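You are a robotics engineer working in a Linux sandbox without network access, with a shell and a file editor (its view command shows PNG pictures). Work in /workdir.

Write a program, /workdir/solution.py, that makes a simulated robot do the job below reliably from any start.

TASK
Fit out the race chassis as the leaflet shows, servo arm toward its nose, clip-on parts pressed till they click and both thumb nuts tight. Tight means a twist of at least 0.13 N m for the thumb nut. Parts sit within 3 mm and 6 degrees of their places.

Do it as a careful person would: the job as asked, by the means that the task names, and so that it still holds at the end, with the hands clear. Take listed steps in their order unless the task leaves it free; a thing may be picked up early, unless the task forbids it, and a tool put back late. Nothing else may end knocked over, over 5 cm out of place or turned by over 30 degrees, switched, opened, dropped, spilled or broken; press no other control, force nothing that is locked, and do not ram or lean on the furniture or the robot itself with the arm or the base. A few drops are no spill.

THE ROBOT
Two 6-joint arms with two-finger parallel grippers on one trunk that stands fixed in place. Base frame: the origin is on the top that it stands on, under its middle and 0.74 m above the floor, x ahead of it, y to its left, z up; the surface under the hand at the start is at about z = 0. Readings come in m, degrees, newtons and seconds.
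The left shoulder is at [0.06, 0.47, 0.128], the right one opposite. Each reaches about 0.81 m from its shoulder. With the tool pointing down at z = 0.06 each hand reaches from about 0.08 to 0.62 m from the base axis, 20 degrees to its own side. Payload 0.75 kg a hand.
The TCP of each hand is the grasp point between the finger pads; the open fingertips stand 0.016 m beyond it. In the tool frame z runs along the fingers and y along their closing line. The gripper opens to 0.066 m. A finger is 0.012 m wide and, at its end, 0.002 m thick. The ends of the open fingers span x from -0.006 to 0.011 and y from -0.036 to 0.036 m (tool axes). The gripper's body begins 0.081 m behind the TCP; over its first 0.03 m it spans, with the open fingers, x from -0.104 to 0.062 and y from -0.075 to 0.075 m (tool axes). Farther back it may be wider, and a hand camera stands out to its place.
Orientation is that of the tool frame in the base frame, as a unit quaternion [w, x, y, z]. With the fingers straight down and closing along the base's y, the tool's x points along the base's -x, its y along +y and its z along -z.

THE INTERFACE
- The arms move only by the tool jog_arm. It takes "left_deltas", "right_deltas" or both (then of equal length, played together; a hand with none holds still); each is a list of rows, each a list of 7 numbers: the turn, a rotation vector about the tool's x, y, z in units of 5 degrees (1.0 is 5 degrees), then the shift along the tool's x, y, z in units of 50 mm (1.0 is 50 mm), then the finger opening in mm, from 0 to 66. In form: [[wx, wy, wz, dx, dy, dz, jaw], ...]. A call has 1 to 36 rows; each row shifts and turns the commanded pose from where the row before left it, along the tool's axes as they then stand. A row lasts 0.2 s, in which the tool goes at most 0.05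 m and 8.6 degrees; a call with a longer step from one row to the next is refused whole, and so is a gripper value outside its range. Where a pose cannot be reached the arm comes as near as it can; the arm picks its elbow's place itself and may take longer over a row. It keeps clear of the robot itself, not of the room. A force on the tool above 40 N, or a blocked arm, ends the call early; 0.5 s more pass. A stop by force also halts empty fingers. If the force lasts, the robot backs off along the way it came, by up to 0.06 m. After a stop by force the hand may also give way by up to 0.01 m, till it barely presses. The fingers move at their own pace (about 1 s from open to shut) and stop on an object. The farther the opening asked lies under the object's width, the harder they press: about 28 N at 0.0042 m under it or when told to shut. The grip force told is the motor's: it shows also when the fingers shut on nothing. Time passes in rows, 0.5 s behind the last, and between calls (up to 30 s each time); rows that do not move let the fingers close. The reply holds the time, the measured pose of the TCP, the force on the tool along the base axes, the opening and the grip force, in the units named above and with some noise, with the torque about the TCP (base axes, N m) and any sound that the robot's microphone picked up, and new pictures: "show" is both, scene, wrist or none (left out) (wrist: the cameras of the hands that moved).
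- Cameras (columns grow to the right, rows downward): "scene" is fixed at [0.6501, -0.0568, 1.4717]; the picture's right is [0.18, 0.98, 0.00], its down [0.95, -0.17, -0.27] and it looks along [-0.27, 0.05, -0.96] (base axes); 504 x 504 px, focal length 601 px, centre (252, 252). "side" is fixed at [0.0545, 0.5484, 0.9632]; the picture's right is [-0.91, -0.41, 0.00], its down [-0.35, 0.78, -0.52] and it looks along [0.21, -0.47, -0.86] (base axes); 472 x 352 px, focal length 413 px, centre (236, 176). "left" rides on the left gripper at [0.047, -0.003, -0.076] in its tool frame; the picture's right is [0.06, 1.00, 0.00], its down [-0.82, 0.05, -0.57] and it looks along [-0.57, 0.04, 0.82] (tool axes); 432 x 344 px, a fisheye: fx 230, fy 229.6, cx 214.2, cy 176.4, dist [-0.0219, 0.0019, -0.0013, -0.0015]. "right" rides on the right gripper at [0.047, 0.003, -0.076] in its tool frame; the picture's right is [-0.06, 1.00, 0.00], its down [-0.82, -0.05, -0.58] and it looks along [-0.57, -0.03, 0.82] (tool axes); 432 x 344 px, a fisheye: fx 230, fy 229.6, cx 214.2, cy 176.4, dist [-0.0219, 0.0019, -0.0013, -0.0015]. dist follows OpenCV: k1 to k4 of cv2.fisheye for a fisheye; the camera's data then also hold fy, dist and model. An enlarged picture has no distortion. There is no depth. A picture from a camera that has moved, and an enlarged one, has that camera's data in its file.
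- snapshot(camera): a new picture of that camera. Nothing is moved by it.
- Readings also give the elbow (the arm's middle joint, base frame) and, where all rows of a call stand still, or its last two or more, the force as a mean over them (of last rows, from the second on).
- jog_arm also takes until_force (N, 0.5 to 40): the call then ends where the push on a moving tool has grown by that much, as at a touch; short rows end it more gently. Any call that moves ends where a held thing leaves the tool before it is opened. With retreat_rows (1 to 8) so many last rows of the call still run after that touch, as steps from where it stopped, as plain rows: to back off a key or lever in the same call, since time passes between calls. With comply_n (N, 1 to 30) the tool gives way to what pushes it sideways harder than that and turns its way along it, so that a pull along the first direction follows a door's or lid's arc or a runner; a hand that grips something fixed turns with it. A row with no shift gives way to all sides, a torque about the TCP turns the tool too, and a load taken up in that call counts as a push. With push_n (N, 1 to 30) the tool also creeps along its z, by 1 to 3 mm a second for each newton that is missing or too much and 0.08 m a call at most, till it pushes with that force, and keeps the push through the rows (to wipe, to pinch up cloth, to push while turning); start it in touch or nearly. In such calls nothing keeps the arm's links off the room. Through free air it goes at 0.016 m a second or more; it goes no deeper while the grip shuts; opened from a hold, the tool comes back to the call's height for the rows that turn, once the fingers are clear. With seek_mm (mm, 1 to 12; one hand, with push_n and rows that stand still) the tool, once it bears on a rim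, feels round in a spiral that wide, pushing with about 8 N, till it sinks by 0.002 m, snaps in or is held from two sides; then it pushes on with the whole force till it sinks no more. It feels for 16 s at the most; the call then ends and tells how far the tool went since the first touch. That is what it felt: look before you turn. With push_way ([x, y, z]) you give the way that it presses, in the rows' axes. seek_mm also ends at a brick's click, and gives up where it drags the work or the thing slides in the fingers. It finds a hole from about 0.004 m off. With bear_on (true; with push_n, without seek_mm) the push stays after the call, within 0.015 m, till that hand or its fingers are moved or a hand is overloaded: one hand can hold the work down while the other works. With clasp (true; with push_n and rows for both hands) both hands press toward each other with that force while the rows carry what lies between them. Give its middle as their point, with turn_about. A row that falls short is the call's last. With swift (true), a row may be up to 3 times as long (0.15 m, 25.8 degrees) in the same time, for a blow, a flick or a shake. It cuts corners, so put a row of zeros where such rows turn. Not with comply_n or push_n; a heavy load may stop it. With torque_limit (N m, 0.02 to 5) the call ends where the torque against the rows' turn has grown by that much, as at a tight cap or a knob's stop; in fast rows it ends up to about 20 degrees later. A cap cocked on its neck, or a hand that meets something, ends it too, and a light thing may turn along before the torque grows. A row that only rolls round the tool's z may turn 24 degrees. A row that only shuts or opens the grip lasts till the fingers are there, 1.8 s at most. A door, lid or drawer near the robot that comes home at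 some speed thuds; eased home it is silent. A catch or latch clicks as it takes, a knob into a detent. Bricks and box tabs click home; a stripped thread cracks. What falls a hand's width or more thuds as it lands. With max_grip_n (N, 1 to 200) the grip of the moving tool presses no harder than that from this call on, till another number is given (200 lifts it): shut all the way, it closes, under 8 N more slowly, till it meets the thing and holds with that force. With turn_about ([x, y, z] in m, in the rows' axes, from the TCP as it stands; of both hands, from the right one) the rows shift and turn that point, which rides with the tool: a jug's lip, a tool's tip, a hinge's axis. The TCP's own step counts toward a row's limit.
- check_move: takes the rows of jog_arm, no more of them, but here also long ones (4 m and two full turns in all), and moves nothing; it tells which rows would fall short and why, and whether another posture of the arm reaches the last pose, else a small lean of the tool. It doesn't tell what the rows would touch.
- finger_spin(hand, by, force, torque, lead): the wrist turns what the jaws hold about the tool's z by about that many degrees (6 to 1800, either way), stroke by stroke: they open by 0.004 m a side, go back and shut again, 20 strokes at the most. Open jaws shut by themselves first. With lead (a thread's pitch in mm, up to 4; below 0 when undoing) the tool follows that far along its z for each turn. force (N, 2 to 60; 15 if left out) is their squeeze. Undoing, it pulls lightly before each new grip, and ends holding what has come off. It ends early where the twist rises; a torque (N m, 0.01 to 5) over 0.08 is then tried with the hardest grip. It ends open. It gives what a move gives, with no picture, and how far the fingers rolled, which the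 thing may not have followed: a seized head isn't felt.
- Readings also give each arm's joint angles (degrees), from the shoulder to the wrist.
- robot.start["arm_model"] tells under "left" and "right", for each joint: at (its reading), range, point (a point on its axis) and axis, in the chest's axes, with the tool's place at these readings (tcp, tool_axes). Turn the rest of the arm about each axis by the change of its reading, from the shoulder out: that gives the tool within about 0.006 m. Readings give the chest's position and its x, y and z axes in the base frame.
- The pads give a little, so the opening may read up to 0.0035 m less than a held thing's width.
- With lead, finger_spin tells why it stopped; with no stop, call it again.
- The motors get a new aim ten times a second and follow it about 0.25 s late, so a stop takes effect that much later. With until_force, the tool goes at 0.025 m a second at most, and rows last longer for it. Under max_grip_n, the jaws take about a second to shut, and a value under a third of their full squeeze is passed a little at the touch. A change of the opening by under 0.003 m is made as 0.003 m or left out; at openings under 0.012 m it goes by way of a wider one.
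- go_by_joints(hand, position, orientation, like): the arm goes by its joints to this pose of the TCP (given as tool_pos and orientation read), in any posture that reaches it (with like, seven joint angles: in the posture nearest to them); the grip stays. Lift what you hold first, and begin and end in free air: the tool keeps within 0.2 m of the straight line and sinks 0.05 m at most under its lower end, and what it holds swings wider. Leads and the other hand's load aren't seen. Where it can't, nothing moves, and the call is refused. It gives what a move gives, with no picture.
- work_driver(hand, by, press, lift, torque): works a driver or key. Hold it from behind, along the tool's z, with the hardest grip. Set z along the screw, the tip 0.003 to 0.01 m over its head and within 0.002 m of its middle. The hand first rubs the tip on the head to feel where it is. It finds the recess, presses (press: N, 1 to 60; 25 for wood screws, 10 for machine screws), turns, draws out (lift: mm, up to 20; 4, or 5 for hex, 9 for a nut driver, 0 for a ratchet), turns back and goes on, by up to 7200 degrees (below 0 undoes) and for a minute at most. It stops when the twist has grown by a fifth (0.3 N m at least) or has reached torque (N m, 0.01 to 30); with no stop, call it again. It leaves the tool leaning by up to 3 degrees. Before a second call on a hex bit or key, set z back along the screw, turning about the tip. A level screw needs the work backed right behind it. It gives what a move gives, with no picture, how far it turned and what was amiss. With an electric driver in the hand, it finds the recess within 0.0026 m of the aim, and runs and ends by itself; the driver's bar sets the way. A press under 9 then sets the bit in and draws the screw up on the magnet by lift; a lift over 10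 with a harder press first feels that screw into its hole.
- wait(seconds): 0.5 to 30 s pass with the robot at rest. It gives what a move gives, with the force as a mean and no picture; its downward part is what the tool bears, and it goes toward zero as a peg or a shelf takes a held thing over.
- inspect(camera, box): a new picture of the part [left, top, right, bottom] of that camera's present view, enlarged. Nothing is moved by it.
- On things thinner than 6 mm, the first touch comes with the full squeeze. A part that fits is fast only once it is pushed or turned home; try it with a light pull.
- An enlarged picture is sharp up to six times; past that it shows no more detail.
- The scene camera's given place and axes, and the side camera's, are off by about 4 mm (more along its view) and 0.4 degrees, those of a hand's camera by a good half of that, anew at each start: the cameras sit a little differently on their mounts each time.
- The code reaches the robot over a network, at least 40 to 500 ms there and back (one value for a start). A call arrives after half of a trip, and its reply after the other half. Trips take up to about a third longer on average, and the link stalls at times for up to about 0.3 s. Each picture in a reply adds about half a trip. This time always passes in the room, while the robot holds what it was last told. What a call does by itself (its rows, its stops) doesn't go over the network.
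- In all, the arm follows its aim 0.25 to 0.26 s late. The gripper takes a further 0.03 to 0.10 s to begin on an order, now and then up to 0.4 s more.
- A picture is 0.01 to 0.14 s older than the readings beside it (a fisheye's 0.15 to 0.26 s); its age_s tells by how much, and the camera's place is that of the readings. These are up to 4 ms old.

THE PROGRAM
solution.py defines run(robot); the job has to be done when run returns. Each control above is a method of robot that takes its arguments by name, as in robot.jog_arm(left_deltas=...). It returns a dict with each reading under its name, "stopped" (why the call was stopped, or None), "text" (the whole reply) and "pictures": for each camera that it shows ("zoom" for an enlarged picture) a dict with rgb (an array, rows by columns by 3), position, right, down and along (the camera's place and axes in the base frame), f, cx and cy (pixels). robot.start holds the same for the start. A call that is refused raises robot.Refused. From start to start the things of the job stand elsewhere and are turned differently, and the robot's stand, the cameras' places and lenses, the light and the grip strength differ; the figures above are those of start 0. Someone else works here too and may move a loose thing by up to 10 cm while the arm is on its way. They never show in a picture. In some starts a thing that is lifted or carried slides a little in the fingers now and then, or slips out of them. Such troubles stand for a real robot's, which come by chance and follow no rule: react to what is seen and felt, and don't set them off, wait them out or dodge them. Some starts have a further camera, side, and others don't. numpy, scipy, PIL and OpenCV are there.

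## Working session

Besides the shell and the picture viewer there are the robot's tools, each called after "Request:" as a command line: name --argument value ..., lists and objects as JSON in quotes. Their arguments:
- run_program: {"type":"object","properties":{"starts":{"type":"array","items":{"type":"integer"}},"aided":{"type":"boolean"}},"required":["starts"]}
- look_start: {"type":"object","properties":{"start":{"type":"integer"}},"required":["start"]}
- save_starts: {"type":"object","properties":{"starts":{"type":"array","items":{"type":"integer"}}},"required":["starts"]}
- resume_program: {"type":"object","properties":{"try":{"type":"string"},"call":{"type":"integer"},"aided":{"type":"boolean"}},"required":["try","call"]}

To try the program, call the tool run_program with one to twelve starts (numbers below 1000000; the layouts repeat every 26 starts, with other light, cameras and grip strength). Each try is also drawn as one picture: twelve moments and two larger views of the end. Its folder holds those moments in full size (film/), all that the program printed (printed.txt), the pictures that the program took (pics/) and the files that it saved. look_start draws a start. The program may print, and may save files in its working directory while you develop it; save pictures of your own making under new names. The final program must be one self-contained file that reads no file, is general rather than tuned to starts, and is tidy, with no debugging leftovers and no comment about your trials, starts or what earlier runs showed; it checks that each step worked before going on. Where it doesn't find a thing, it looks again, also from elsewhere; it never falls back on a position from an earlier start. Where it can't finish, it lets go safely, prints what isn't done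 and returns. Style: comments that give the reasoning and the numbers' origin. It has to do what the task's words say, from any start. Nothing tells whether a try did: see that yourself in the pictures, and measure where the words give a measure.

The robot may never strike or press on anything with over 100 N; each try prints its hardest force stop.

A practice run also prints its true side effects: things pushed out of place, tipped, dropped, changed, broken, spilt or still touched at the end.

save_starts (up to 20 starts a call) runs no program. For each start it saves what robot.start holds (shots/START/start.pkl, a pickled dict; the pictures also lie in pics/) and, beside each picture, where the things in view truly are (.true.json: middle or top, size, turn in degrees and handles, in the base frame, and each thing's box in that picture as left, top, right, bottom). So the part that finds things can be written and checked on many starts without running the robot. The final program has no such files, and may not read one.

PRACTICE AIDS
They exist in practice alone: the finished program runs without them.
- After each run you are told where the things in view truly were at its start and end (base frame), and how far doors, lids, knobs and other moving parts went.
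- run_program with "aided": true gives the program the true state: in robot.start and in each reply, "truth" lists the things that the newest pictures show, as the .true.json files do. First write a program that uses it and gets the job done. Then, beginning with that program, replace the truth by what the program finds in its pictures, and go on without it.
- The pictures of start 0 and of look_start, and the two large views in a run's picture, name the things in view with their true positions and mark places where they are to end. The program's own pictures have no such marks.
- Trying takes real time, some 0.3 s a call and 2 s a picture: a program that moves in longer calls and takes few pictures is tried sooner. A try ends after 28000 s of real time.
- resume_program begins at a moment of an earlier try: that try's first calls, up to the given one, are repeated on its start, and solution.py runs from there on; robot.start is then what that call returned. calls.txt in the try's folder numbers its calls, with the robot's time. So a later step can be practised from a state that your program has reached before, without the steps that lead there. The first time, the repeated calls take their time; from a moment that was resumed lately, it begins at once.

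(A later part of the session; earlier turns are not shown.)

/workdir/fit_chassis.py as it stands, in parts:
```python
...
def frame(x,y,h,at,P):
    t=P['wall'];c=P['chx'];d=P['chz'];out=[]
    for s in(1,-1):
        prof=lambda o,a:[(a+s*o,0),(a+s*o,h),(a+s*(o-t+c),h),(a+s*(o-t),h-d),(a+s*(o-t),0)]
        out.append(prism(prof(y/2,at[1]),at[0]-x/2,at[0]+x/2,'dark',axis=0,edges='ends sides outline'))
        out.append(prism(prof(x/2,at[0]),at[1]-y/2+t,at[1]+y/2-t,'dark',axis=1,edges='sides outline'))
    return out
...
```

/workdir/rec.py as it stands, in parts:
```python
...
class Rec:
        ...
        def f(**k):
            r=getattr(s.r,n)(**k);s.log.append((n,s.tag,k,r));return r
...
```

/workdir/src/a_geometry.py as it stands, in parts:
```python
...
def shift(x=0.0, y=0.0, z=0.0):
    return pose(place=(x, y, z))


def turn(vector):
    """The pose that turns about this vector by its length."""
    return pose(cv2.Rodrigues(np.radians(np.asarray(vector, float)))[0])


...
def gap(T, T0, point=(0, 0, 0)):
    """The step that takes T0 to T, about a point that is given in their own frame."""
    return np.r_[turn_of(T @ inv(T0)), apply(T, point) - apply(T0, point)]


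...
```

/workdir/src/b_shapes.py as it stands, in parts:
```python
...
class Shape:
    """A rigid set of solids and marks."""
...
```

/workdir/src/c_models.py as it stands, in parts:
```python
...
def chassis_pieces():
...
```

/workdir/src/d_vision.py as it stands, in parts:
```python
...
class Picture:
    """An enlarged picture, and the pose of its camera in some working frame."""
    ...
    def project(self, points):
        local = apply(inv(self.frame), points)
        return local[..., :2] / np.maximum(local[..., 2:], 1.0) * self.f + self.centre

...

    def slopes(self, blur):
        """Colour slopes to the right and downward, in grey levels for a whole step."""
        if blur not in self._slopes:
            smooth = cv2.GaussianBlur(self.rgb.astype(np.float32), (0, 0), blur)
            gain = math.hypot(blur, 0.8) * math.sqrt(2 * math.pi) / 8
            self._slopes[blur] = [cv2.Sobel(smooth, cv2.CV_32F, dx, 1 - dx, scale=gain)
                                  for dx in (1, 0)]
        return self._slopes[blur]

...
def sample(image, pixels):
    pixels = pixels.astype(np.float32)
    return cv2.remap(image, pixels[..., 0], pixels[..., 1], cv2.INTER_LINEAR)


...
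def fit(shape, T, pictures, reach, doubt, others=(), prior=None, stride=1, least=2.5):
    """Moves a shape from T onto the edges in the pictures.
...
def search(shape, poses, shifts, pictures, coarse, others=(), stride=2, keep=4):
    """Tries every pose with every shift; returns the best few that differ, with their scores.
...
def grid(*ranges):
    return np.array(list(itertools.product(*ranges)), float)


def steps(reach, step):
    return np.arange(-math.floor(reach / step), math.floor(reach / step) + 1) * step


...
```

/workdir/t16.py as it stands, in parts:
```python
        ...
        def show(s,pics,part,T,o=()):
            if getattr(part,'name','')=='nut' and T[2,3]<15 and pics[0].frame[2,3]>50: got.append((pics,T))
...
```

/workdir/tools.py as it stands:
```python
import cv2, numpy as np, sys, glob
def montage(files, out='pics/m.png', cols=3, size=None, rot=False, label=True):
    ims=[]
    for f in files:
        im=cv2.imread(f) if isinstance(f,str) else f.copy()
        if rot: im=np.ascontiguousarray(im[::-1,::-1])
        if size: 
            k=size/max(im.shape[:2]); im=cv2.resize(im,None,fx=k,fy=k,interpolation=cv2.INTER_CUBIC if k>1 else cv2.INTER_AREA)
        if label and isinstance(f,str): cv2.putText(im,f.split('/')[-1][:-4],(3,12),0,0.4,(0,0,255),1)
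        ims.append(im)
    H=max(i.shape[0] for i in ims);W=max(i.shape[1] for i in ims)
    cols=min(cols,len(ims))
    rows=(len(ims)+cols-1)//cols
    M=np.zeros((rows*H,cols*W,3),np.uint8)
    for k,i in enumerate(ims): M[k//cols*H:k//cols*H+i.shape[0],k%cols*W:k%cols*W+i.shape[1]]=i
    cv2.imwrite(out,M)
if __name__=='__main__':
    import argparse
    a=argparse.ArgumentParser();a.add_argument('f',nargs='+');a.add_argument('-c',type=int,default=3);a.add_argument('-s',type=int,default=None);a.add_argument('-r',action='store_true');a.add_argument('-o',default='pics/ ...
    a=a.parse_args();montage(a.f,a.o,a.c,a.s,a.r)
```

Request:
run_program --starts '[27,28,31,36,37,40,50,34,38,29]' --aided true

```text
start 27: the program ran to its end; ended at 378 s after 143 calls; force stops 0; side effects: none; picture: runs/026_start27/film.png
truly, at the start (base frame, m): steering servo middle [0.234, 0.149, 0.028], turned -90.0 degrees; radio receiver middle [0.423, 0.197, 0.014], turned 147.0 degrees; speed controller middle [0.388, 0.136, 0.017], turned 63.0 degrees; brushless motor middle [0.247, -0.488, 0.024], turned -98.0 degrees; race battery middle [0.232, -0.395, 0.019], turned -28.0 degrees; battery brace middle [0.455, -0.508, 0.014], turned -98.0 degrees; buggy wing middle [0.433, -0.43, 0.02], turned -98.0 degrees; servo arm middle [0.306, 0.17, 0.013], turned 108.0 degrees; receiver cover middle [0.248, 0.282, 0.015], turned 85.0 degrees; cooling fan middle [0.305, 0.261, 0.012], turned 77.0 degrees; heat sink middle [0.307, -0.399, 0.022], turned -112.0 degrees; thumb nut middle [0.485, 0.132, 0.009], turned -94.0 degrees; thumb nut middle [0.349, 0.271, 0.013], turned 179.0 degrees; wing clamp middle [0.436, 0.28, 0.011], turned 131.0 degrees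; race chassis middle [0.325, -0.115, 0.052], turned -90.0 degrees; radio parts board middle [0.339, 0.192, 0.003], turned -90.0 degrees
truly, at the end (base frame, m): steering servo middle [0.234, 0.149, 0.028], turned -90.0 degrees; radio receiver middle [0.423, 0.197, 0.014], turned 147.0 degrees; speed controller middle [0.388, 0.136, 0.017], turned 63.0 degrees; brushless motor middle [0.247, -0.488, 0.024], turned -98.0 degrees; race battery middle [0.232, -0.395, 0.019], turned -28.0 degrees; battery brace middle [0.455, -0.508, 0.014], turned -98.0 degrees; buggy wing middle [0.433, -0.43, 0.02], turned -98.0 degrees; servo arm middle [0.306, 0.17, 0.013], turned 108.0 degrees; receiver cover middle [0.248, 0.282, 0.015], turned 85.0 degrees; cooling fan middle [0.305, 0.261, 0.012], turned 77.0 degrees; heat sink middle [0.307, -0.399, 0.022], turned -112.0 degrees; thumb nut middle [0.485, 0.132, 0.009], turned -94.0 degrees; thumb nut middle [0.349, 0.271, 0.013], turned 179.0 degrees; wing clamp middle [0.436, 0.28, 0.011], turned 131.0 degrees; radio parts board middle [0.339, 0.192, 0.003], turned -90.0 degrees; sensor lead middle [0.338, 0.406, 0.003]
grip 25.8

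start 28: the program ran to its end; ended at 369 s after 144 calls; force stops 0; side effects: none; picture: runs/026_start28/film.png
truly, at the start (base frame, m): steering servo middle [0.231, 0.255, 0.028], turned -95.0 degrees; radio receiver middle [0.231, 0.213, 0.012], turned -167.0 degrees; speed controller middle [0.383, 0.245, 0.017], turned 162.0 degrees; brushless motor middle [0.212, -0.372, 0.024], turned -89.0 degrees; race battery middle [0.246, -0.269, 0.019], turned -92.0 degrees; battery brace middle [0.353, -0.401, 0.014], turned -163.0 degrees; buggy wing middle [0.387, -0.287, 0.02], turned -89.0 degrees; servo arm middle [0.485, 0.255, 0.006], turned -90.0 degrees; receiver cover middle [0.299, 0.384, 0.015], turned -129.0 degrees; cooling fan middle [0.366, 0.322, 0.012], turned -95.0 degrees; heat sink middle [0.413, -0.413, 0.019], turned -107.0 degrees; thumb nut middle [0.418, 0.315, 0.013], turned 13.0 degrees; thumb nut middle [0.327, 0.247, 0.013], turned 90.0 degrees; wing clamp middle [0.468, 0.334, 0.013], turned -148.0 degrees; race chassis middle [0.325, -0.015, 0.052], turned -90.0 degrees; set-up jig middle [0.325, -0.004, 0.007], turned -90.0 degrees
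truly, at the end (base frame, m): steering servo middle [0.231, 0.255, 0.028], turned -95.0 degrees; radio receiver middle [0.231, 0.213, 0.012], turned -167.0 degrees; speed controller middle [0.437, 0.247, 0.017], turned 160.0 degrees; brushless motor middle [0.212, -0.372, 0.024], turned -89.0 degrees; race battery middle [0.246, -0.269, 0.019], turned -92.0 degrees; battery brace middle [0.353, -0.401, 0.014], turned -163.0 degrees; buggy wing middle [0.387, -0.287, 0.02], turned -89.0 degrees; servo arm middle [0.485, 0.255, 0.006], turned -90.0 degrees; receiver cover middle [0.299, 0.384, 0.015], turned -129.0 degrees; cooling fan middle [0.366, 0.322, 0.012], turned -95.0 degrees; heat sink middle [0.413, -0.413, 0.019], turned -107.0 degrees; thumb nut middle [0.418, 0.315, 0.013], turned 13.0 degrees; thumb nut middle [0.327, 0.247, 0.013], turned 90.0 degrees; wing clamp middle [0.468, 0.334, 0.013], turned -148.0 degrees; radio parts board middle [0.339, 0.29, 0.003], turned -95.0 degrees; sensor lead middle [0.338, 0.506, 0.003]
grip 20.8

start 31: the program ran to its end; ended at 372 s after 143 calls; force stops 0; side effects: none; picture: runs/026_start31/film.png
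truly, at the start (base frame, m): steering servo middle [0.283, 0.318, 0.028], turned -123.0 degrees; radio receiver middle [0.263, 0.414, 0.014], turned 95.0 degrees; speed controller middle [0.388, 0.308, 0.017], turned 54.0 degrees; brushless motor middle [0.279, -0.323, 0.024], turned 94.0 degrees; race battery middle [0.243, -0.218, 0.018], turned 108.0 degrees; battery brace middle [0.429, -0.367, 0.013], turned -172.0 degrees; buggy wing middle [0.578, -0.283, 0.019], turned 146.0 degrees; servo arm middle [0.278, 0.251, 0.006], turned -14.0 degrees; receiver cover middle [0.332, 0.375, 0.017], turned -92.0 degrees; cooling fan middle [0.402, 0.374, 0.012], turned -92.0 degrees; heat sink middle [0.409, -0.253, 0.022], turned -14.0 degrees; thumb nut middle [0.523, 0.291, 0.009], turned 90.0 degrees; thumb nut middle [0.471, 0.34, 0.013], turned -92.0 degrees; wing clamp middle [0.479, 0.391, 0.013], turned -92.0 degrees; race chassis middle [0.375, 0.035, 0.052], turned -90.0 degrees; radio parts board middle [0.377, 0.342, 0.003], turned -92.0 degrees
truly, at the end (base frame, m): steering servo middle [0.283, 0.318, 0.028], turned -123.0 degrees; radio receiver middle [0.263, 0.414, 0.014], turned 95.0 degrees; speed controller middle [0.388, 0.308, 0.017], turned 54.0 degrees; brushless motor middle [0.279, -0.323, 0.024], turned 94.0 degrees; race battery middle [0.243, -0.218, 0.018], turned 108.0 degrees; battery brace middle [0.429, -0.367, 0.013], turned -172.0 degrees; buggy wing middle [0.578, -0.283, 0.019], turned 146.0 degrees; servo arm middle [0.278, 0.251, 0.006], turned -14.0 degrees; receiver cover middle [0.332, 0.375, 0.017], turned -92.0 degrees; cooling fan middle [0.402, 0.374, 0.012], turned -92.0 degrees; heat sink middle [0.409,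 -0.253, 0.022], turned -14.0 degrees; thumb nut middle [0.523, 0.291, 0.009], turned 90.0 degrees; thumb nut middle [0.471, 0.34, 0.013], turned -92.0 degrees; wing clamp middle [0.479, 0.391, 0.013], turned -92.0 degrees; radio parts board middle [0.377, 0.342, 0.003], turned -92.0 degrees; sensor lead middle [0.388, 0.556, 0.003]
grip 22.4

start 36: the program ran to its end; ended at 384 s after 144 calls; force stops 0; side effects: none; picture: runs/026_start36/film.png
truly, at the start (base frame, m): steering servo middle [0.226, 0.339, 0.028], turned -100.0 degrees; radio receiver middle [0.215, 0.389, 0.014], turned 119.0 degrees; speed controller middle [0.354, 0.299, 0.017], turned 31.0 degrees; brushless motor middle [0.205, -0.322, 0.024], turned -92.0 degrees; race battery middle [0.218, -0.232, 0.019], turned 83.0 degrees; battery brace middle [0.369, -0.361, 0.014], turned 166.0 degrees; buggy wing middle [0.384, -0.244, 0.02], turned -92.0 degrees; servo arm middle [0.296, 0.331, 0.013], turned -100.0 degrees; receiver cover middle [0.296, 0.433, 0.017], turned 163.0 degrees; cooling fan middle [0.366, 0.394, 0.012], turned -100.0 degrees; heat sink middle [0.459, -0.388, 0.014], turned 177.0 degrees; thumb nut middle [0.45, 0.286, 0.013], turned -155.0 degrees; thumb nut middle [0.483, 0.385, 0.01], turned -90.0 degrees; wing clamp middle [0.421, 0.407, 0.013], turned 125.0 degrees; race chassis middle [0.325, 0.035, 0.052], turned -90.0 degrees; set-up jig middle [0.325, 0.046, 0.007], turned -90.0 degrees
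truly, at the end (base frame, m): steering servo middle [0.226, 0.339, 0.028], turned -100.0 degrees; radio receiver middle [0.215, 0.389, 0.014], turned 119.0 degrees; speed controller middle [0.354, 0.299, 0.017], turned 31.0 degrees; brushless motor middle [0.205, -0.322, 0.024], turned -92.0 degrees; race battery middle [0.218, -0.232, 0.019], turned 83.0 degrees; battery brace middle [0.369, -0.361, 0.014], turned 166.0 degrees; buggy wing middle [0.384, -0.244, 0.02], turned -92.0 degrees; servo arm middle [0.296, 0.331, 0.013], turned -100.0 degrees; receiver cover middle [0.296, 0.433, 0.017], turned 163.0 degrees; cooling fan middle [0.366, 0.394, 0.012], turned -100.0 degrees; heat sink middle [0.459, -0.388, 0.014], turned 177.0 degrees; thumb nut middle [0.45, 0.286, 0.013], turned -155.0 degrees; thumb nut middle [0.483, 0.385, 0.01], turned -90.0 degrees; wing clamp middle [0.421, 0.407, 0.013], turned 125.0 degrees; radio parts board middle [0.336, 0.365, 0.003], turned -100.0 degrees; sensor lead middle [0.338, 0.556, 0.003]
grip 26.1

start 37: the program ran to its end; ended at 389 s after 142 calls; force stops 0; side effects: none; picture: runs/026_start37/film.png
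truly, at the start (base frame, m): steering servo middle [0.265, 0.273, 0.028], turned -32.0 degrees; radio receiver middle [0.43, 0.413, 0.014], turned -20.0 degrees; speed controller middle [0.407, 0.314, 0.017], turned -6.0 degrees; brushless motor middle [0.283, -0.328, 0.024], turned -89.0 degrees; race battery middle [0.299, -0.245, 0.019], turned -89.0 degrees; battery brace middle [0.48, -0.371, 0.013], turned 63.0 degrees; buggy wing middle [0.461, -0.245, 0.02], turned 90.0 degrees; servo arm middle [0.254, 0.376, 0.013], turned 37.0 degrees; receiver cover middle [0.333, 0.431, 0.016], turned 23.0 degrees; cooling fan middle [0.47, 0.3, 0.012], turned -23.0 degrees; heat sink middle [0.375, -0.327, 0.022], turned -89.0 degrees; thumb nut middle [0.573, 0.311, 0.007], turned 125.0 degrees; thumb nut middle [0.437, 0.372, 0.013], turned 0.0 degrees; wing clamp middle [0.538, 0.397, 0.008], turned 138.0 degrees; race chassis middle [0.375, 0.035, 0.052], turned -90.0 degrees; set-up jig middle [0.375, 0.046, 0.007], turned -90.0 degrees
truly, at the end (base frame, m): steering servo middle [0.265, 0.273, 0.028], turned -32.0 degrees; radio receiver middle [0.43, 0.413, 0.014], turned -20.0 degrees; speed controller middle [0.407, 0.314, 0.017], turned -6.0 degrees; brushless motor middle [0.283, -0.328, 0.024], turned -89.0 degrees; race battery middle [0.299, -0.245, 0.019], turned -89.0 degrees; battery brace middle [0.48, -0.371, 0.013], turned 63.0 degrees; buggy wing middle [0.461, -0.245, 0.02], turned 90.0 degrees; servo arm middle [0.254, 0.376, 0.013], turned 37.0 degrees; receiver cover middle [0.333, 0.431, 0.016], turned 23.0 degrees; cooling fan middle [0.47, 0.3, 0.012], turned -23.0 degrees; heat sink middle [0.375, -0.327, 0.022], turned -89.0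 degrees; thumb nut middle [0.573, 0.311, 0.007], turned 125.0 degrees; thumb nut middle [0.437, 0.372, 0.013], turned 0.0 degrees; wing clamp middle [0.538, 0.397, 0.008], turned 138.0 degrees; radio parts board middle [0.387, 0.346, 0.003], turned -90.0 degrees; sensor lead middle [0.388, 0.556, 0.003]
grip 20.6

start 40: the program ran to its end; ended at 363 s after 143 calls; force stops 0; side effects: none; picture: runs/026_start40/film.png
truly, at the start (base frame, m): steering servo middle [0.44, 0.367, 0.028], turned 141.0 degrees; radio receiver middle [0.217, 0.364, 0.014], turned -87.0 degrees; speed controller middle [0.464, 0.274, 0.017], turned -49.0 degrees; brushless motor middle [0.264, -0.342, 0.024], turned -93.0 degrees; race battery middle [0.235, -0.249, 0.019], turned 36.0 degrees; battery brace middle [0.495, -0.372, 0.014], turned 174.0 degrees; buggy wing middle [0.45, -0.257, 0.02], turned 87.0 degrees; servo arm middle [0.269, 0.263, 0.013], turned -56.0 degrees; receiver cover middle [0.283, 0.37, 0.017], turned -87.0 degrees; cooling fan middle [0.368, 0.432, 0.01], turned -159.0 degrees; heat sink middle [0.355, -0.318, 0.022], turned 163.0 degrees; thumb nut middle [0.219, 0.424, 0.008], turned 52.0 degrees; thumb nut middle [0.318, 0.279, 0.013], turned 18.0 degrees; wing clamp middle [0.437, 0.448, 0.008], turned 84.0 degrees; race chassis middle [0.325, 0.035, 0.052], turned -90.0 degrees; radio parts board middle [0.331, 0.341, 0.003], turned -87.0 degrees
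truly, at the end (base frame, m): steering servo middle [0.44, 0.367, 0.028], turned 141.0 degrees; radio receiver middle [0.217, 0.364, 0.014], turned -87.0 degrees; speed controller middle [0.464, 0.274, 0.017], turned -49.0 degrees; brushless motor middle [0.264, -0.342, 0.024], turned -93.0 degrees; race battery middle [0.235, -0.249, 0.019], turned 36.0 degrees; battery brace middle [0.495, -0.372, 0.014], turned 174.0 degrees; buggy wing middle [0.45, -0.257, 0.02], turned 87.0 degrees; servo arm middle [0.269, 0.263, 0.013], turned -56.0 degrees; receiver cover middle [0.283, 0.37, 0.017], turned -87.0 degrees; cooling fan middle [0.368, 0.432, 0.01], turned -159.0 degrees; heat sink middle [0.355, -0.318, 0.022], turned 163.0 degrees; thumb nut middle [0.219, 0.424, 0.008], turned 52.0 degrees; thumb nut middle [0.318, 0.279, 0.013], turned 18.0 degrees; wing clamp middle [0.437, 0.448, 0.008], turned 84.0 degrees; radio parts board middle [0.331, 0.341, 0.003], turned -87.0 degrees; sensor lead middle [0.338, 0.556, 0.003]
grip 23.9

start 50: the program ran to its end; ended at 384 s after 143 calls; force stops 0; side effects: none; picture: runs/026_start50/film.png
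truly, at the start (base frame, m): steering servo middle [0.296, 0.261, 0.028], turned 89.0 degrees; radio receiver middle [0.306, 0.326, 0.014], turned -108.0 degrees; speed controller middle [0.425, 0.244, 0.017], turned -91.0 degrees; brushless motor middle [0.285, -0.371, 0.024], turned -90.0 degrees; race battery middle [0.256, -0.291, 0.019], turned 110.0 degrees; battery brace middle [0.413, -0.4, 0.014], turned -162.0 degrees; buggy wing middle [0.461, -0.288, 0.02], turned -90.0 degrees; servo arm middle [0.361, 0.246, 0.013], turned -91.0 degrees; receiver cover middle [0.364, 0.299, 0.017], turned 11.0 degrees; cooling fan middle [0.513, 0.237, 0.012], turned 19.0 degrees; heat sink middle [0.52, -0.41, 0.022], turned 4.0 degrees; thumb nut middle [0.464, 0.303, 0.013], turned -100.0 degrees; thumb nut middle [0.44, 0.378, 0.009], turned 179.0 degrees; wing clamp middle [0.498, 0.337, 0.013], turned -91.0 degrees; race chassis middle [0.375, -0.015, 0.052], turned -90.0 degrees; set-up jig middle [0.375, -0.004, 0.007], turned -90.0 degrees
truly, at the end (base frame, m): steering servo middle [0.296, 0.261, 0.028], turned 89.0 degrees; radio receiver middle [0.306, 0.326, 0.014], turned -108.0 degrees; speed controller middle [0.425, 0.244, 0.017], turned -91.0 degrees; brushless motor middle [0.285, -0.371, 0.024], turned -90.0 degrees; race battery middle [0.256, -0.291, 0.019], turned 110.0 degrees; battery brace middle [0.413, -0.4, 0.014], turned -162.0 degrees; buggy wing middle [0.461, -0.288, 0.02], turned -90.0 degrees; servo arm middle [0.361, 0.246, 0.013], turned -91.0 degrees; receiver cover middle [0.364, 0.299, 0.017], turned 11.0 degrees; cooling fan middle [0.513, 0.237, 0.012], turned 19.0 degrees; heat sink middle [0.52, -0.41, 0.022],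 turned 4.0 degrees; thumb nut middle [0.464, 0.303, 0.013], turned -100.0 degrees; thumb nut middle [0.44, 0.378, 0.009], turned 179.0 degrees; wing clamp middle [0.498, 0.337, 0.013], turned -91.0 degrees; radio parts board middle [0.396, 0.285, 0.003], turned -91.0 degrees; sensor lead middle [0.388, 0.506, 0.003]
grip 24.2

start 34: the program ran to its end; ended at 384 s after 143 calls; force stops 0; side effects: none; picture: runs/026_start34/film.png
truly, at the start (base frame, m): steering servo middle [0.297, 0.199, 0.028], turned -167.0 degrees; radio receiver middle [0.285, 0.261, 0.014], turned 0.0 degrees; speed controller middle [0.267, 0.327, 0.017], turned 175.0 degrees; brushless motor middle [0.244, -0.627, 0.018], turned -97.0 degrees; race battery middle [0.486, -0.341, 0.019], turned -107.0 degrees; battery brace middle [0.353, -0.317, 0.014], turned 76.0 degrees; buggy wing middle [0.522, -0.466, 0.02], turned 92.0 degrees; servo arm middle [0.487, 0.195, 0.013], turned 66.0 degrees; receiver cover middle [0.423, 0.239, 0.017], turned -117.0 degrees; cooling fan middle [0.342, 0.298, 0.012], turned 161.0 degrees; heat sink middle [0.401, -0.469, 0.022], turned -138.0 degrees; thumb nut middle [0.525, 0.332, 0.009], turned -37.0 degrees; thumb nut middle [0.493, 0.299, 0.013], turned -2.0 degrees; wing clamp middle [0.341, 0.2, 0.013], turned -157.0 degrees; race chassis middle [0.375, -0.065, 0.052], turned -90.0 degrees; set-up jig middle [0.375, -0.054, 0.007], turned -90.0 degrees
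truly, at the end (base frame, m): steering servo middle [0.297, 0.199, 0.028], turned -167.0 degrees; radio receiver middle [0.285, 0.261, 0.014], turned 0.0 degrees; speed controller middle [0.267, 0.327, 0.017], turned 175.0 degrees; brushless motor middle [0.244, -0.627, 0.018], turned -97.0 degrees; race battery middle [0.486, -0.341, 0.019], turned -107.0 degrees; battery brace middle [0.353, -0.317, 0.014], turned 76.0 degrees; buggy wing middle [0.522, -0.466, 0.02], turned 92.0 degrees; servo arm middle [0.487, 0.195, 0.013], turned 66.0 degrees; receiver cover middle [0.423, 0.239, 0.017], turned -117.0 degrees; cooling fan middle [0.342, 0.298, 0.012], turned 161.0 degrees; heat sink middle [0.401, -0.469, 0.022], turned -138.0 degrees; thumb nut middle [0.525, 0.332, 0.009], turned -37.0 degrees; thumb nut middle [0.493, 0.299, 0.013], turned -2.0 degrees; wing clamp middle [0.341, 0.2, 0.013], turned -157.0 degrees; radio parts board middle [0.384, 0.264, 0.003], turned -88.0 degrees; sensor plug middle [0.285, 0.435, 0.006], turned 90.0 degrees
grip 24.5

start 38: the program ran to its end; ended at 367 s after 143 calls; force stops 0; side effects: none; picture: runs/026_start38/film.png
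truly, at the start (base frame, m): steering servo middle [0.289, 0.275, 0.028], turned 113.0 degrees; radio receiver middle [0.298, 0.225, 0.014], turned -89.0 degrees; speed controller middle [0.458, 0.139, 0.017], turned -15.0 degrees; brushless motor middle [0.248, -0.633, 0.018], turned -83.0 degrees; race battery middle [0.35, -0.506, 0.019], turned -58.0 degrees; battery brace middle [0.573, -0.52, 0.01], turned -26.0 degrees; buggy wing middle [0.352, -0.395, 0.02], turned -72.0 degrees; servo arm middle [0.378, 0.158, 0.013], turned -89.0 degrees; receiver cover middle [0.296, 0.127, 0.017], turned 84.0 degrees; cooling fan middle [0.369, 0.234, 0.012], turned 55.0 degrees; heat sink middle [0.482, -0.455, 0.022], turned 177.0 degrees; thumb nut middle [0.525, 0.175, 0.013], turned -137.0 degrees; thumb nut middle [0.367, 0.109, 0.008], turned 93.0 degrees; wing clamp middle [0.45, 0.241, 0.013], turned -134.0 degrees; race chassis middle [0.375, -0.115, 0.052], turned -90.0 degrees; radio parts board middle [0.411, 0.198, 0.003], turned -89.0 degrees
truly, at the end (base frame, m): steering servo middle [0.289, 0.275, 0.028], turned 113.0 degrees; radio receiver middle [0.298, 0.225, 0.014], turned -89.0 degrees; speed controller middle [0.458, 0.139, 0.017], turned -15.0 degrees; brushless motor middle [0.248, -0.633, 0.018], turned -83.0 degrees; race battery middle [0.35, -0.506, 0.019], turned -58.0 degrees; battery brace middle [0.573, -0.52, 0.01], turned -26.0 degrees; buggy wing middle [0.352, -0.395, 0.02], turned -72.0 degrees; servo arm middle [0.378, 0.158, 0.013], turned -89.0 degrees; receiver cover middle [0.296, 0.127, 0.017], turned 84.0 degrees; cooling fan middle [0.369, 0.234, 0.012], turned 55.0 degrees; heat sink middle [0.482, -0.455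, 0.022], turned 177.0 degrees; thumb nut middle [0.525, 0.175, 0.013], turned -137.0 degrees; thumb nut middle [0.367, 0.109, 0.008], turned 93.0 degrees; wing clamp middle [0.45, 0.241, 0.013], turned -134.0 degrees; radio parts board middle [0.411, 0.198, 0.003], turned -89.0 degrees; sensor lead middle [0.388, 0.406, 0.003]
grip 22.4

start 29: the program ran to its end; ended at 350 s after 144 calls; force stops 0; side effects: none; picture: runs/026_start29/film.png
truly, at the start (base frame, m): steering servo middle [0.273, 0.127, 0.028], turned -48.0 degrees; radio receiver middle [0.272, 0.25, 0.014], turned -136.0 degrees; speed controller middle [0.468, 0.161, 0.017], turned -176.0 degrees; brushless motor middle [0.236, -0.491, 0.022], turned -83.0 degrees; race battery middle [0.303, -0.388, 0.019], turned -90.0 degrees; battery brace middle [0.496, -0.51, 0.014], turned 145.0 degrees; buggy wing middle [0.461, -0.388, 0.02], turned -90.0 degrees; servo arm middle [0.329, 0.135, 0.013], turned -131.0 degrees; receiver cover middle [0.341, 0.287, 0.015], turned -149.0 degrees; cooling fan middle [0.388, 0.219, 0.012], turned -65.0 degrees; heat sink middle [0.41, -0.517, 0.019], turned -112.0 degrees; thumb nut middle [0.5, 0.11, 0.009], turned -61.0 degrees; thumb nut middle [0.531, 0.161, 0.008], turned -132.0 degrees; wing clamp middle [0.51, 0.248, 0.013], turned 0.0 degrees; race chassis middle [0.375, -0.115, 0.052], turned -90.0 degrees; radio parts board middle [0.387, 0.196, 0.003], turned -90.0 degrees
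truly, at the end (base frame, m): steering servo middle [0.273, 0.127, 0.028], turned -48.0 degrees; radio receiver middle [0.272, 0.25, 0.014], turned -136.0 degrees; speed controller middle [0.468, 0.161, 0.017], turned -176.0 degrees; brushless motor middle [0.236, -0.491, 0.022], turned -83.0 degrees; race battery middle [0.303, -0.388, 0.019], turned -90.0 degrees; battery brace middle [0.496, -0.51, 0.014], turned 145.0 degrees; buggy wing middle [0.461, -0.388, 0.02], turned -90.0 degrees; servo arm middle [0.329, 0.135, 0.013], turned -131.0 degrees; receiver cover middle [0.341, 0.287, 0.015], turned -149.0 degrees; cooling fan middle [0.388, 0.219, 0.012], turned -65.0 degrees; heat sink middle [0.41, -0.517, 0.019], turned -112.0 degrees; thumb nut middle [0.5, 0.11, 0.009], turned -61.0 degrees; thumb nut middle [0.531, 0.161, 0.008], turned -132.0 degrees; wing clamp middle [0.51, 0.248, 0.013], turned 0.0 degrees; radio parts board middle [0.387, 0.196, 0.003], turned -90.0 degrees; sensor lead middle [0.388, 0.406, 0.003]
grip 25.0
```

```bash
cd /workdir; export OMP_NUM_THREADS=1 OPENBLAS_NUM_THREADS=1
cat > data.py <<'E'
from dev import *
def pic(d): return Picture(d,d['frame'])
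def load(run):
    K=pickle.load(open(glob.glob(f'/workdir/runs/{run}/kept.pkl')[0],'rb'));D=dict(overview=[],tile=[],close=[])
    for k in K:
        if k[1]=='truth': D['truth']=k[2]
        if k[1]=='chassis': D['chassis']=k[2]
        if k[1]=='overview': D['overview'].append(pic(k[3]))
        if k[1]=='tile': p=pic(k[4]);p.spot=k[3];p.tool=k[5];p.hand=k[2];D['tile'].append(p)
        if k[1]=='close': D['close'].append((k[2],k[3],[pic(x) for x in k[4]]))
    return D
STARTS=[27,28,31,36,37,40,50,34,38,29]
def bgr(p): return np.ascontiguousarray(p.rgb[::-1,::-1,::-1])
E
python - <<'E'
from data import *
ims=[]
for s in STARTS:
    D=load(f'026_start{s}');ims+=[bgr(D['overview'][0]),bgr(D['tile'][1]),bgr(D['tile'][4])]
montage(ims,cols=6,size=260)
E
```

```text
(no output)
```

View /workdir/pics/m.png

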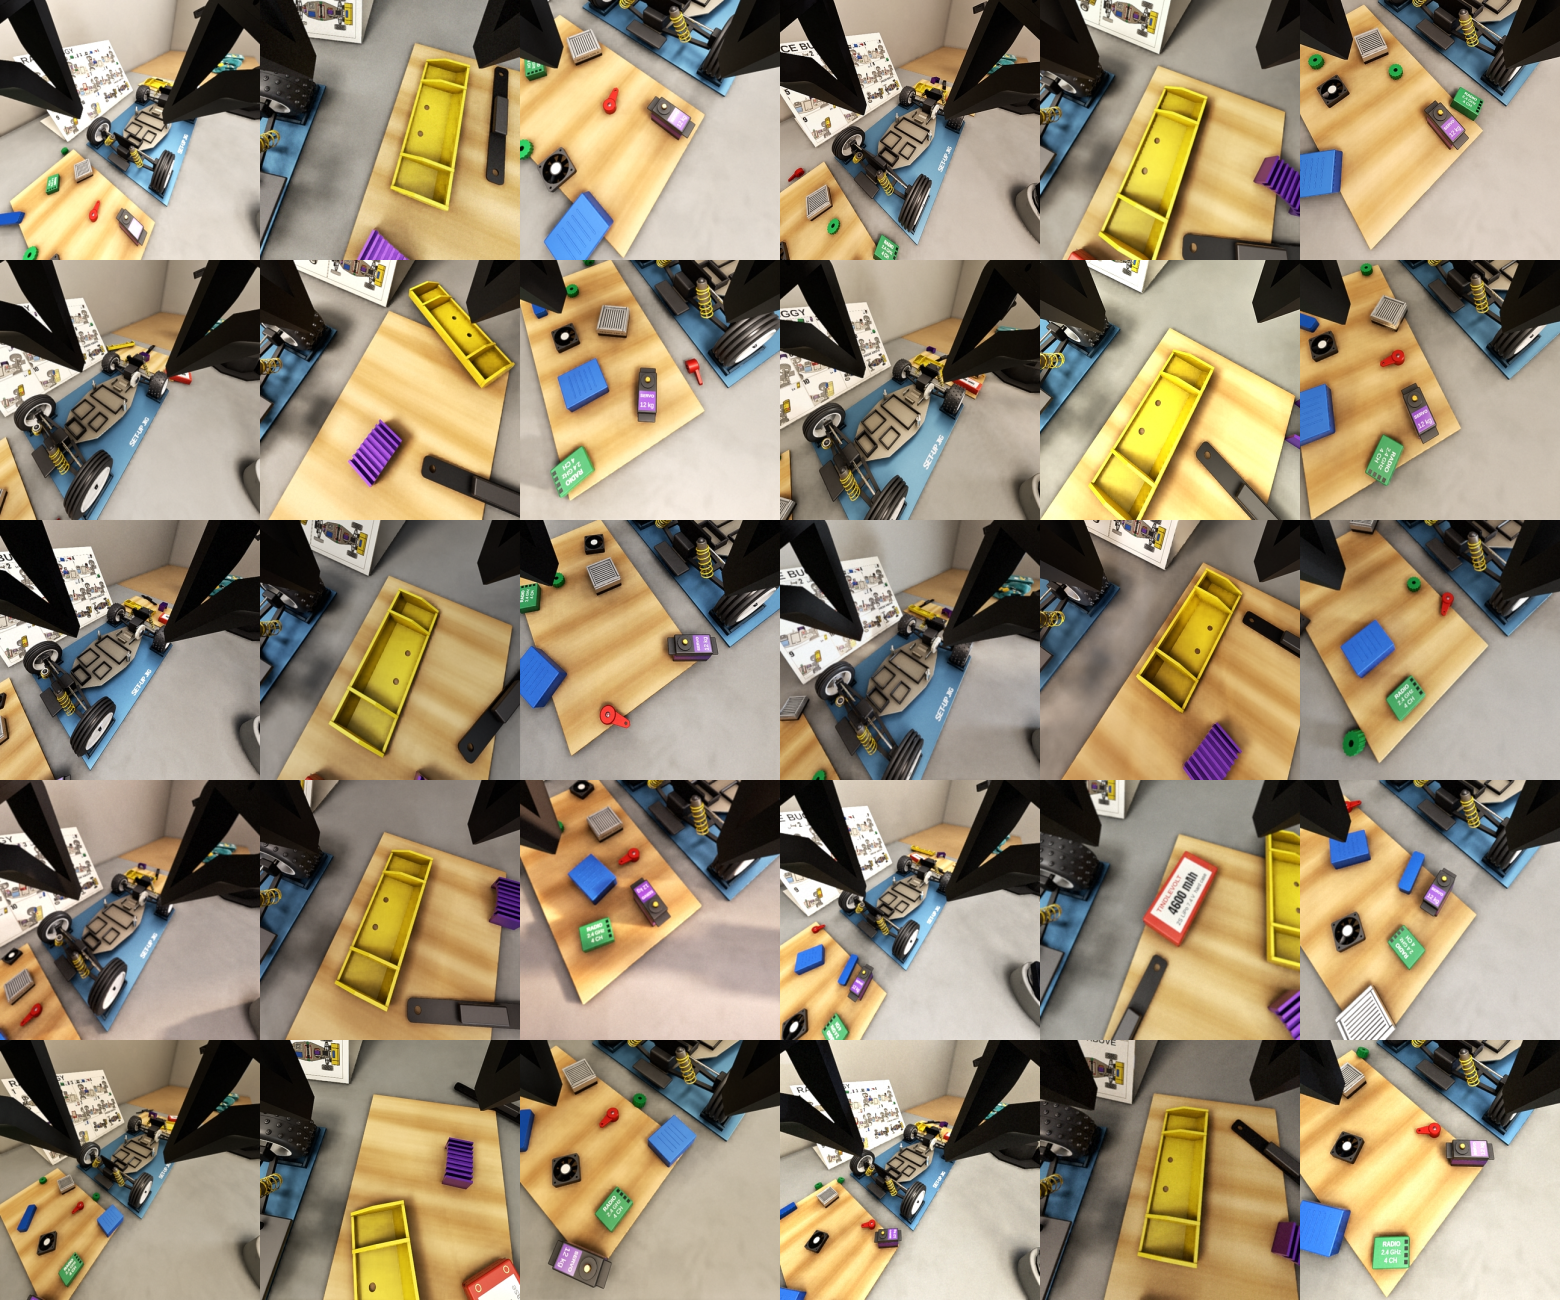

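```bash
cd /workdir; export OMP_NUM_THREADS=1 OPENBLAS_NUM_THREADS=1; python - <<'E'
p='src/d_vision.py';s=open(p).read()
s=s.replace('''    def slopes(self, blur):
''','''    def overhead(self, middle, size, grain):
        """The picture as if its camera looked straight down: size mm round a point, grain mm a pixel."""
        eye, count = self.frame[:3, 3], int(size / grain)
        centre = count / 2 + (eye - middle)[:2] * (1, -1) / grain
        plan = Picture({'rgb': np.empty((count, count, 3)), 'f': (eye[2] - middle[2]) / grain,
                        'cx': centre[0], 'cy': centre[1]}, shift(*eye) @ turn(X * 180))
        pixels = self.project(eye + 100 * plan.ray(np.stack(np.meshgrid(range(count), range(count)), -1)))
        plan.rgb = sample(self.rgb, np.clip(pixels, 0, np.subtract(self.size, 1)))
        return plan

    def on_level(self, pixels, height):
        """The points at this height that the pixels show."""
        eye, ray = self.frame[:3, 3], self.ray(pixels)
        return eye + ray * (height - eye[2]) / np.minimum(ray[..., 2:], -0.05)

    def slopes(self, blur):
''')
open(p,'w').write(s)
E
cat > t17.py <<'E'
from data import *
S=Shape(chassis_pieces(),3)
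for s in STARTS:
    D=load(f'026_start{s}')
    for p in D['overview']:
        t0=time.time();m=np.array([340,0,32.])
        o=p.overhead(m,760,1.25)
        b=search(S,[shift(340,0,28)@turn(Z*a) for a in range(0,360,5)],grid(steps(100,4),steps(160,4),[0]),[o],2.5,stride=3)
        t1=time.time();fs=[fit(S,T,[p],12,(3,3,3,10,10,10)) for _,T in b]
        print(s,[round(x[0],2) for x in b],[round(float(f.support),2) for f in fs],gap(max(fs,key=lambda f:f.support).T,D['chassis']),round(t1-t0,1),round(time.time()-t1,1))
E
python t17.py | sed 's/np.float64//g'
```

```text
27 [(0.57), (0.56), (0.48), (0.45)] [0.61, 0.61, 0.61, 0.61] [ -0.89   2.35   1.72 -10.39  -2.07  -0.07] 7.8 0.5
27 [(0.63), (0.57), (0.54), (0.46)] [0.75, 0.75, 0.75, 0.63] [-0.9  -1.88  0.14  9.8  -8.16 -0.23] 7.9 0.5
28 [(0.67), (0.64), (0.55), (0.51)] [0.74, 0.74, 0.74, 0.74] [ -1.72  -1.21   2.01  14.24 -14.72  10.51] 8.0 0.6
28 [(0.71), (0.66), (0.54), (0.52)] [0.72, 0.72, 0.72, 0.72] [ 0.59  2.12 -2.12 -6.34 -5.34  0.72] 8.2 0.5
31 [(0.65), (0.64), (0.52), (0.49)] [0.7, 0.7, 0.7, 0.7] [ 0.08  0.38  1.26 -0.96  5.02  2.49] 8.1 0.5
31 [(0.68), (0.65), (0.55), (0.54)] [0.7, 0.7, 0.49, 0.7] [  1.4    3.01  -6.55   4.13 -10.02  -2.49] 6.6 0.4
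36 [(0.65), (0.65), (0.52), (0.51)] [0.72, 0.72, 0.72, 0.72] [ 1.6  -0.63 -1.61  2.93  9.95 -6.57] 6.9 0.5
36 [(0.7), (0.59), (0.55), (0.49)] [0.71, 0.71, 0.71, 0.63] [ 2.73  3.36 -4.59 -0.84 10.71  6.43] 7.8 0.5
37 [(0.56), (0.53), (0.48), (0.46)] [0.73, 0.73, 0.73, 0.73] [ -1.67  -3.53  -2.05  11.62 -20.68  21.12] 6.5 0.4
37 [(0.6), (0.57), (0.48), (0.47)] [0.69, 0.69, 0.69, 0.69] [ 0.58 -2.06  1.43  8.    8.17 13.24] 6.6 0.4
40 [(0.63), (0.53), (0.51), (0.42)] [0.67, 0.67, 0.67, 0.59] [ -2.11   0.48  -0.94  -4.59 -11.85   6.14] 6.8 0.4
40 [(0.57), (0.54), (0.44), (0.43)] [0.61, 0.61, 0.61, 0.61] [  2.31   0.21   3.09 -10.3   18.26  11.35] 7.4 0.5
50 [(0.55), (0.5), (0.47), (0.44)] [0.66, 0.66, 0.66, 0.66] [  1.37   2.55   1.4   -8.09  22.4  -12.09] 6.5 0.4
50 [(0.59), (0.51), (0.51), (0.41)] [0.7, 0.7, 0.7, 0.54] [ 1.57 -0.99  0.73  1.02 18.92  8.28] 7.3 0.5
34 [(0.54), (0.52), (0.48), (0.45)] [0.68, 0.69, 0.68, 0.69] [ -1.59  -4.08   1.21  23.48 -15.81  20.08] 8.3 0.6
34 [(0.59), (0.58), (0.48), (0.44)] [0.65, 0.65, 0.65, 0.65] [ 0.39 -1.07  1.09  6.96  6.37  5.2 ] 7.8 0.5
38 [(0.54), (0.49), (0.47), (0.41)] [0.7, 0.7, 0.69, 0.7] [ -1.82  -1.85   0.13  10.33 -10.13  14.15] 7.4 0.4
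38 [(0.62), (0.59), (0.5), (0.47)] [0.74, 0.74, 0.74, 0.71] [  3.67   2.7   -0.03 -15.67  18.59   1.42] 6.3 0.4
29 [(0.68), (0.58), (0.56), (0.51)] [0.71, 0.71, 0.71, 0.71] [  2.11  -0.3    1.67   5.94  22.85 -10.35] 7.2 0.5
29 [(0.6), (0.57), (0.5), (0.46)] [0.71, 0.71, 0.71, 0.71] [ 0.68 -1.87  2.96  2.08 18.83  8.47] 8.3 0.5
```

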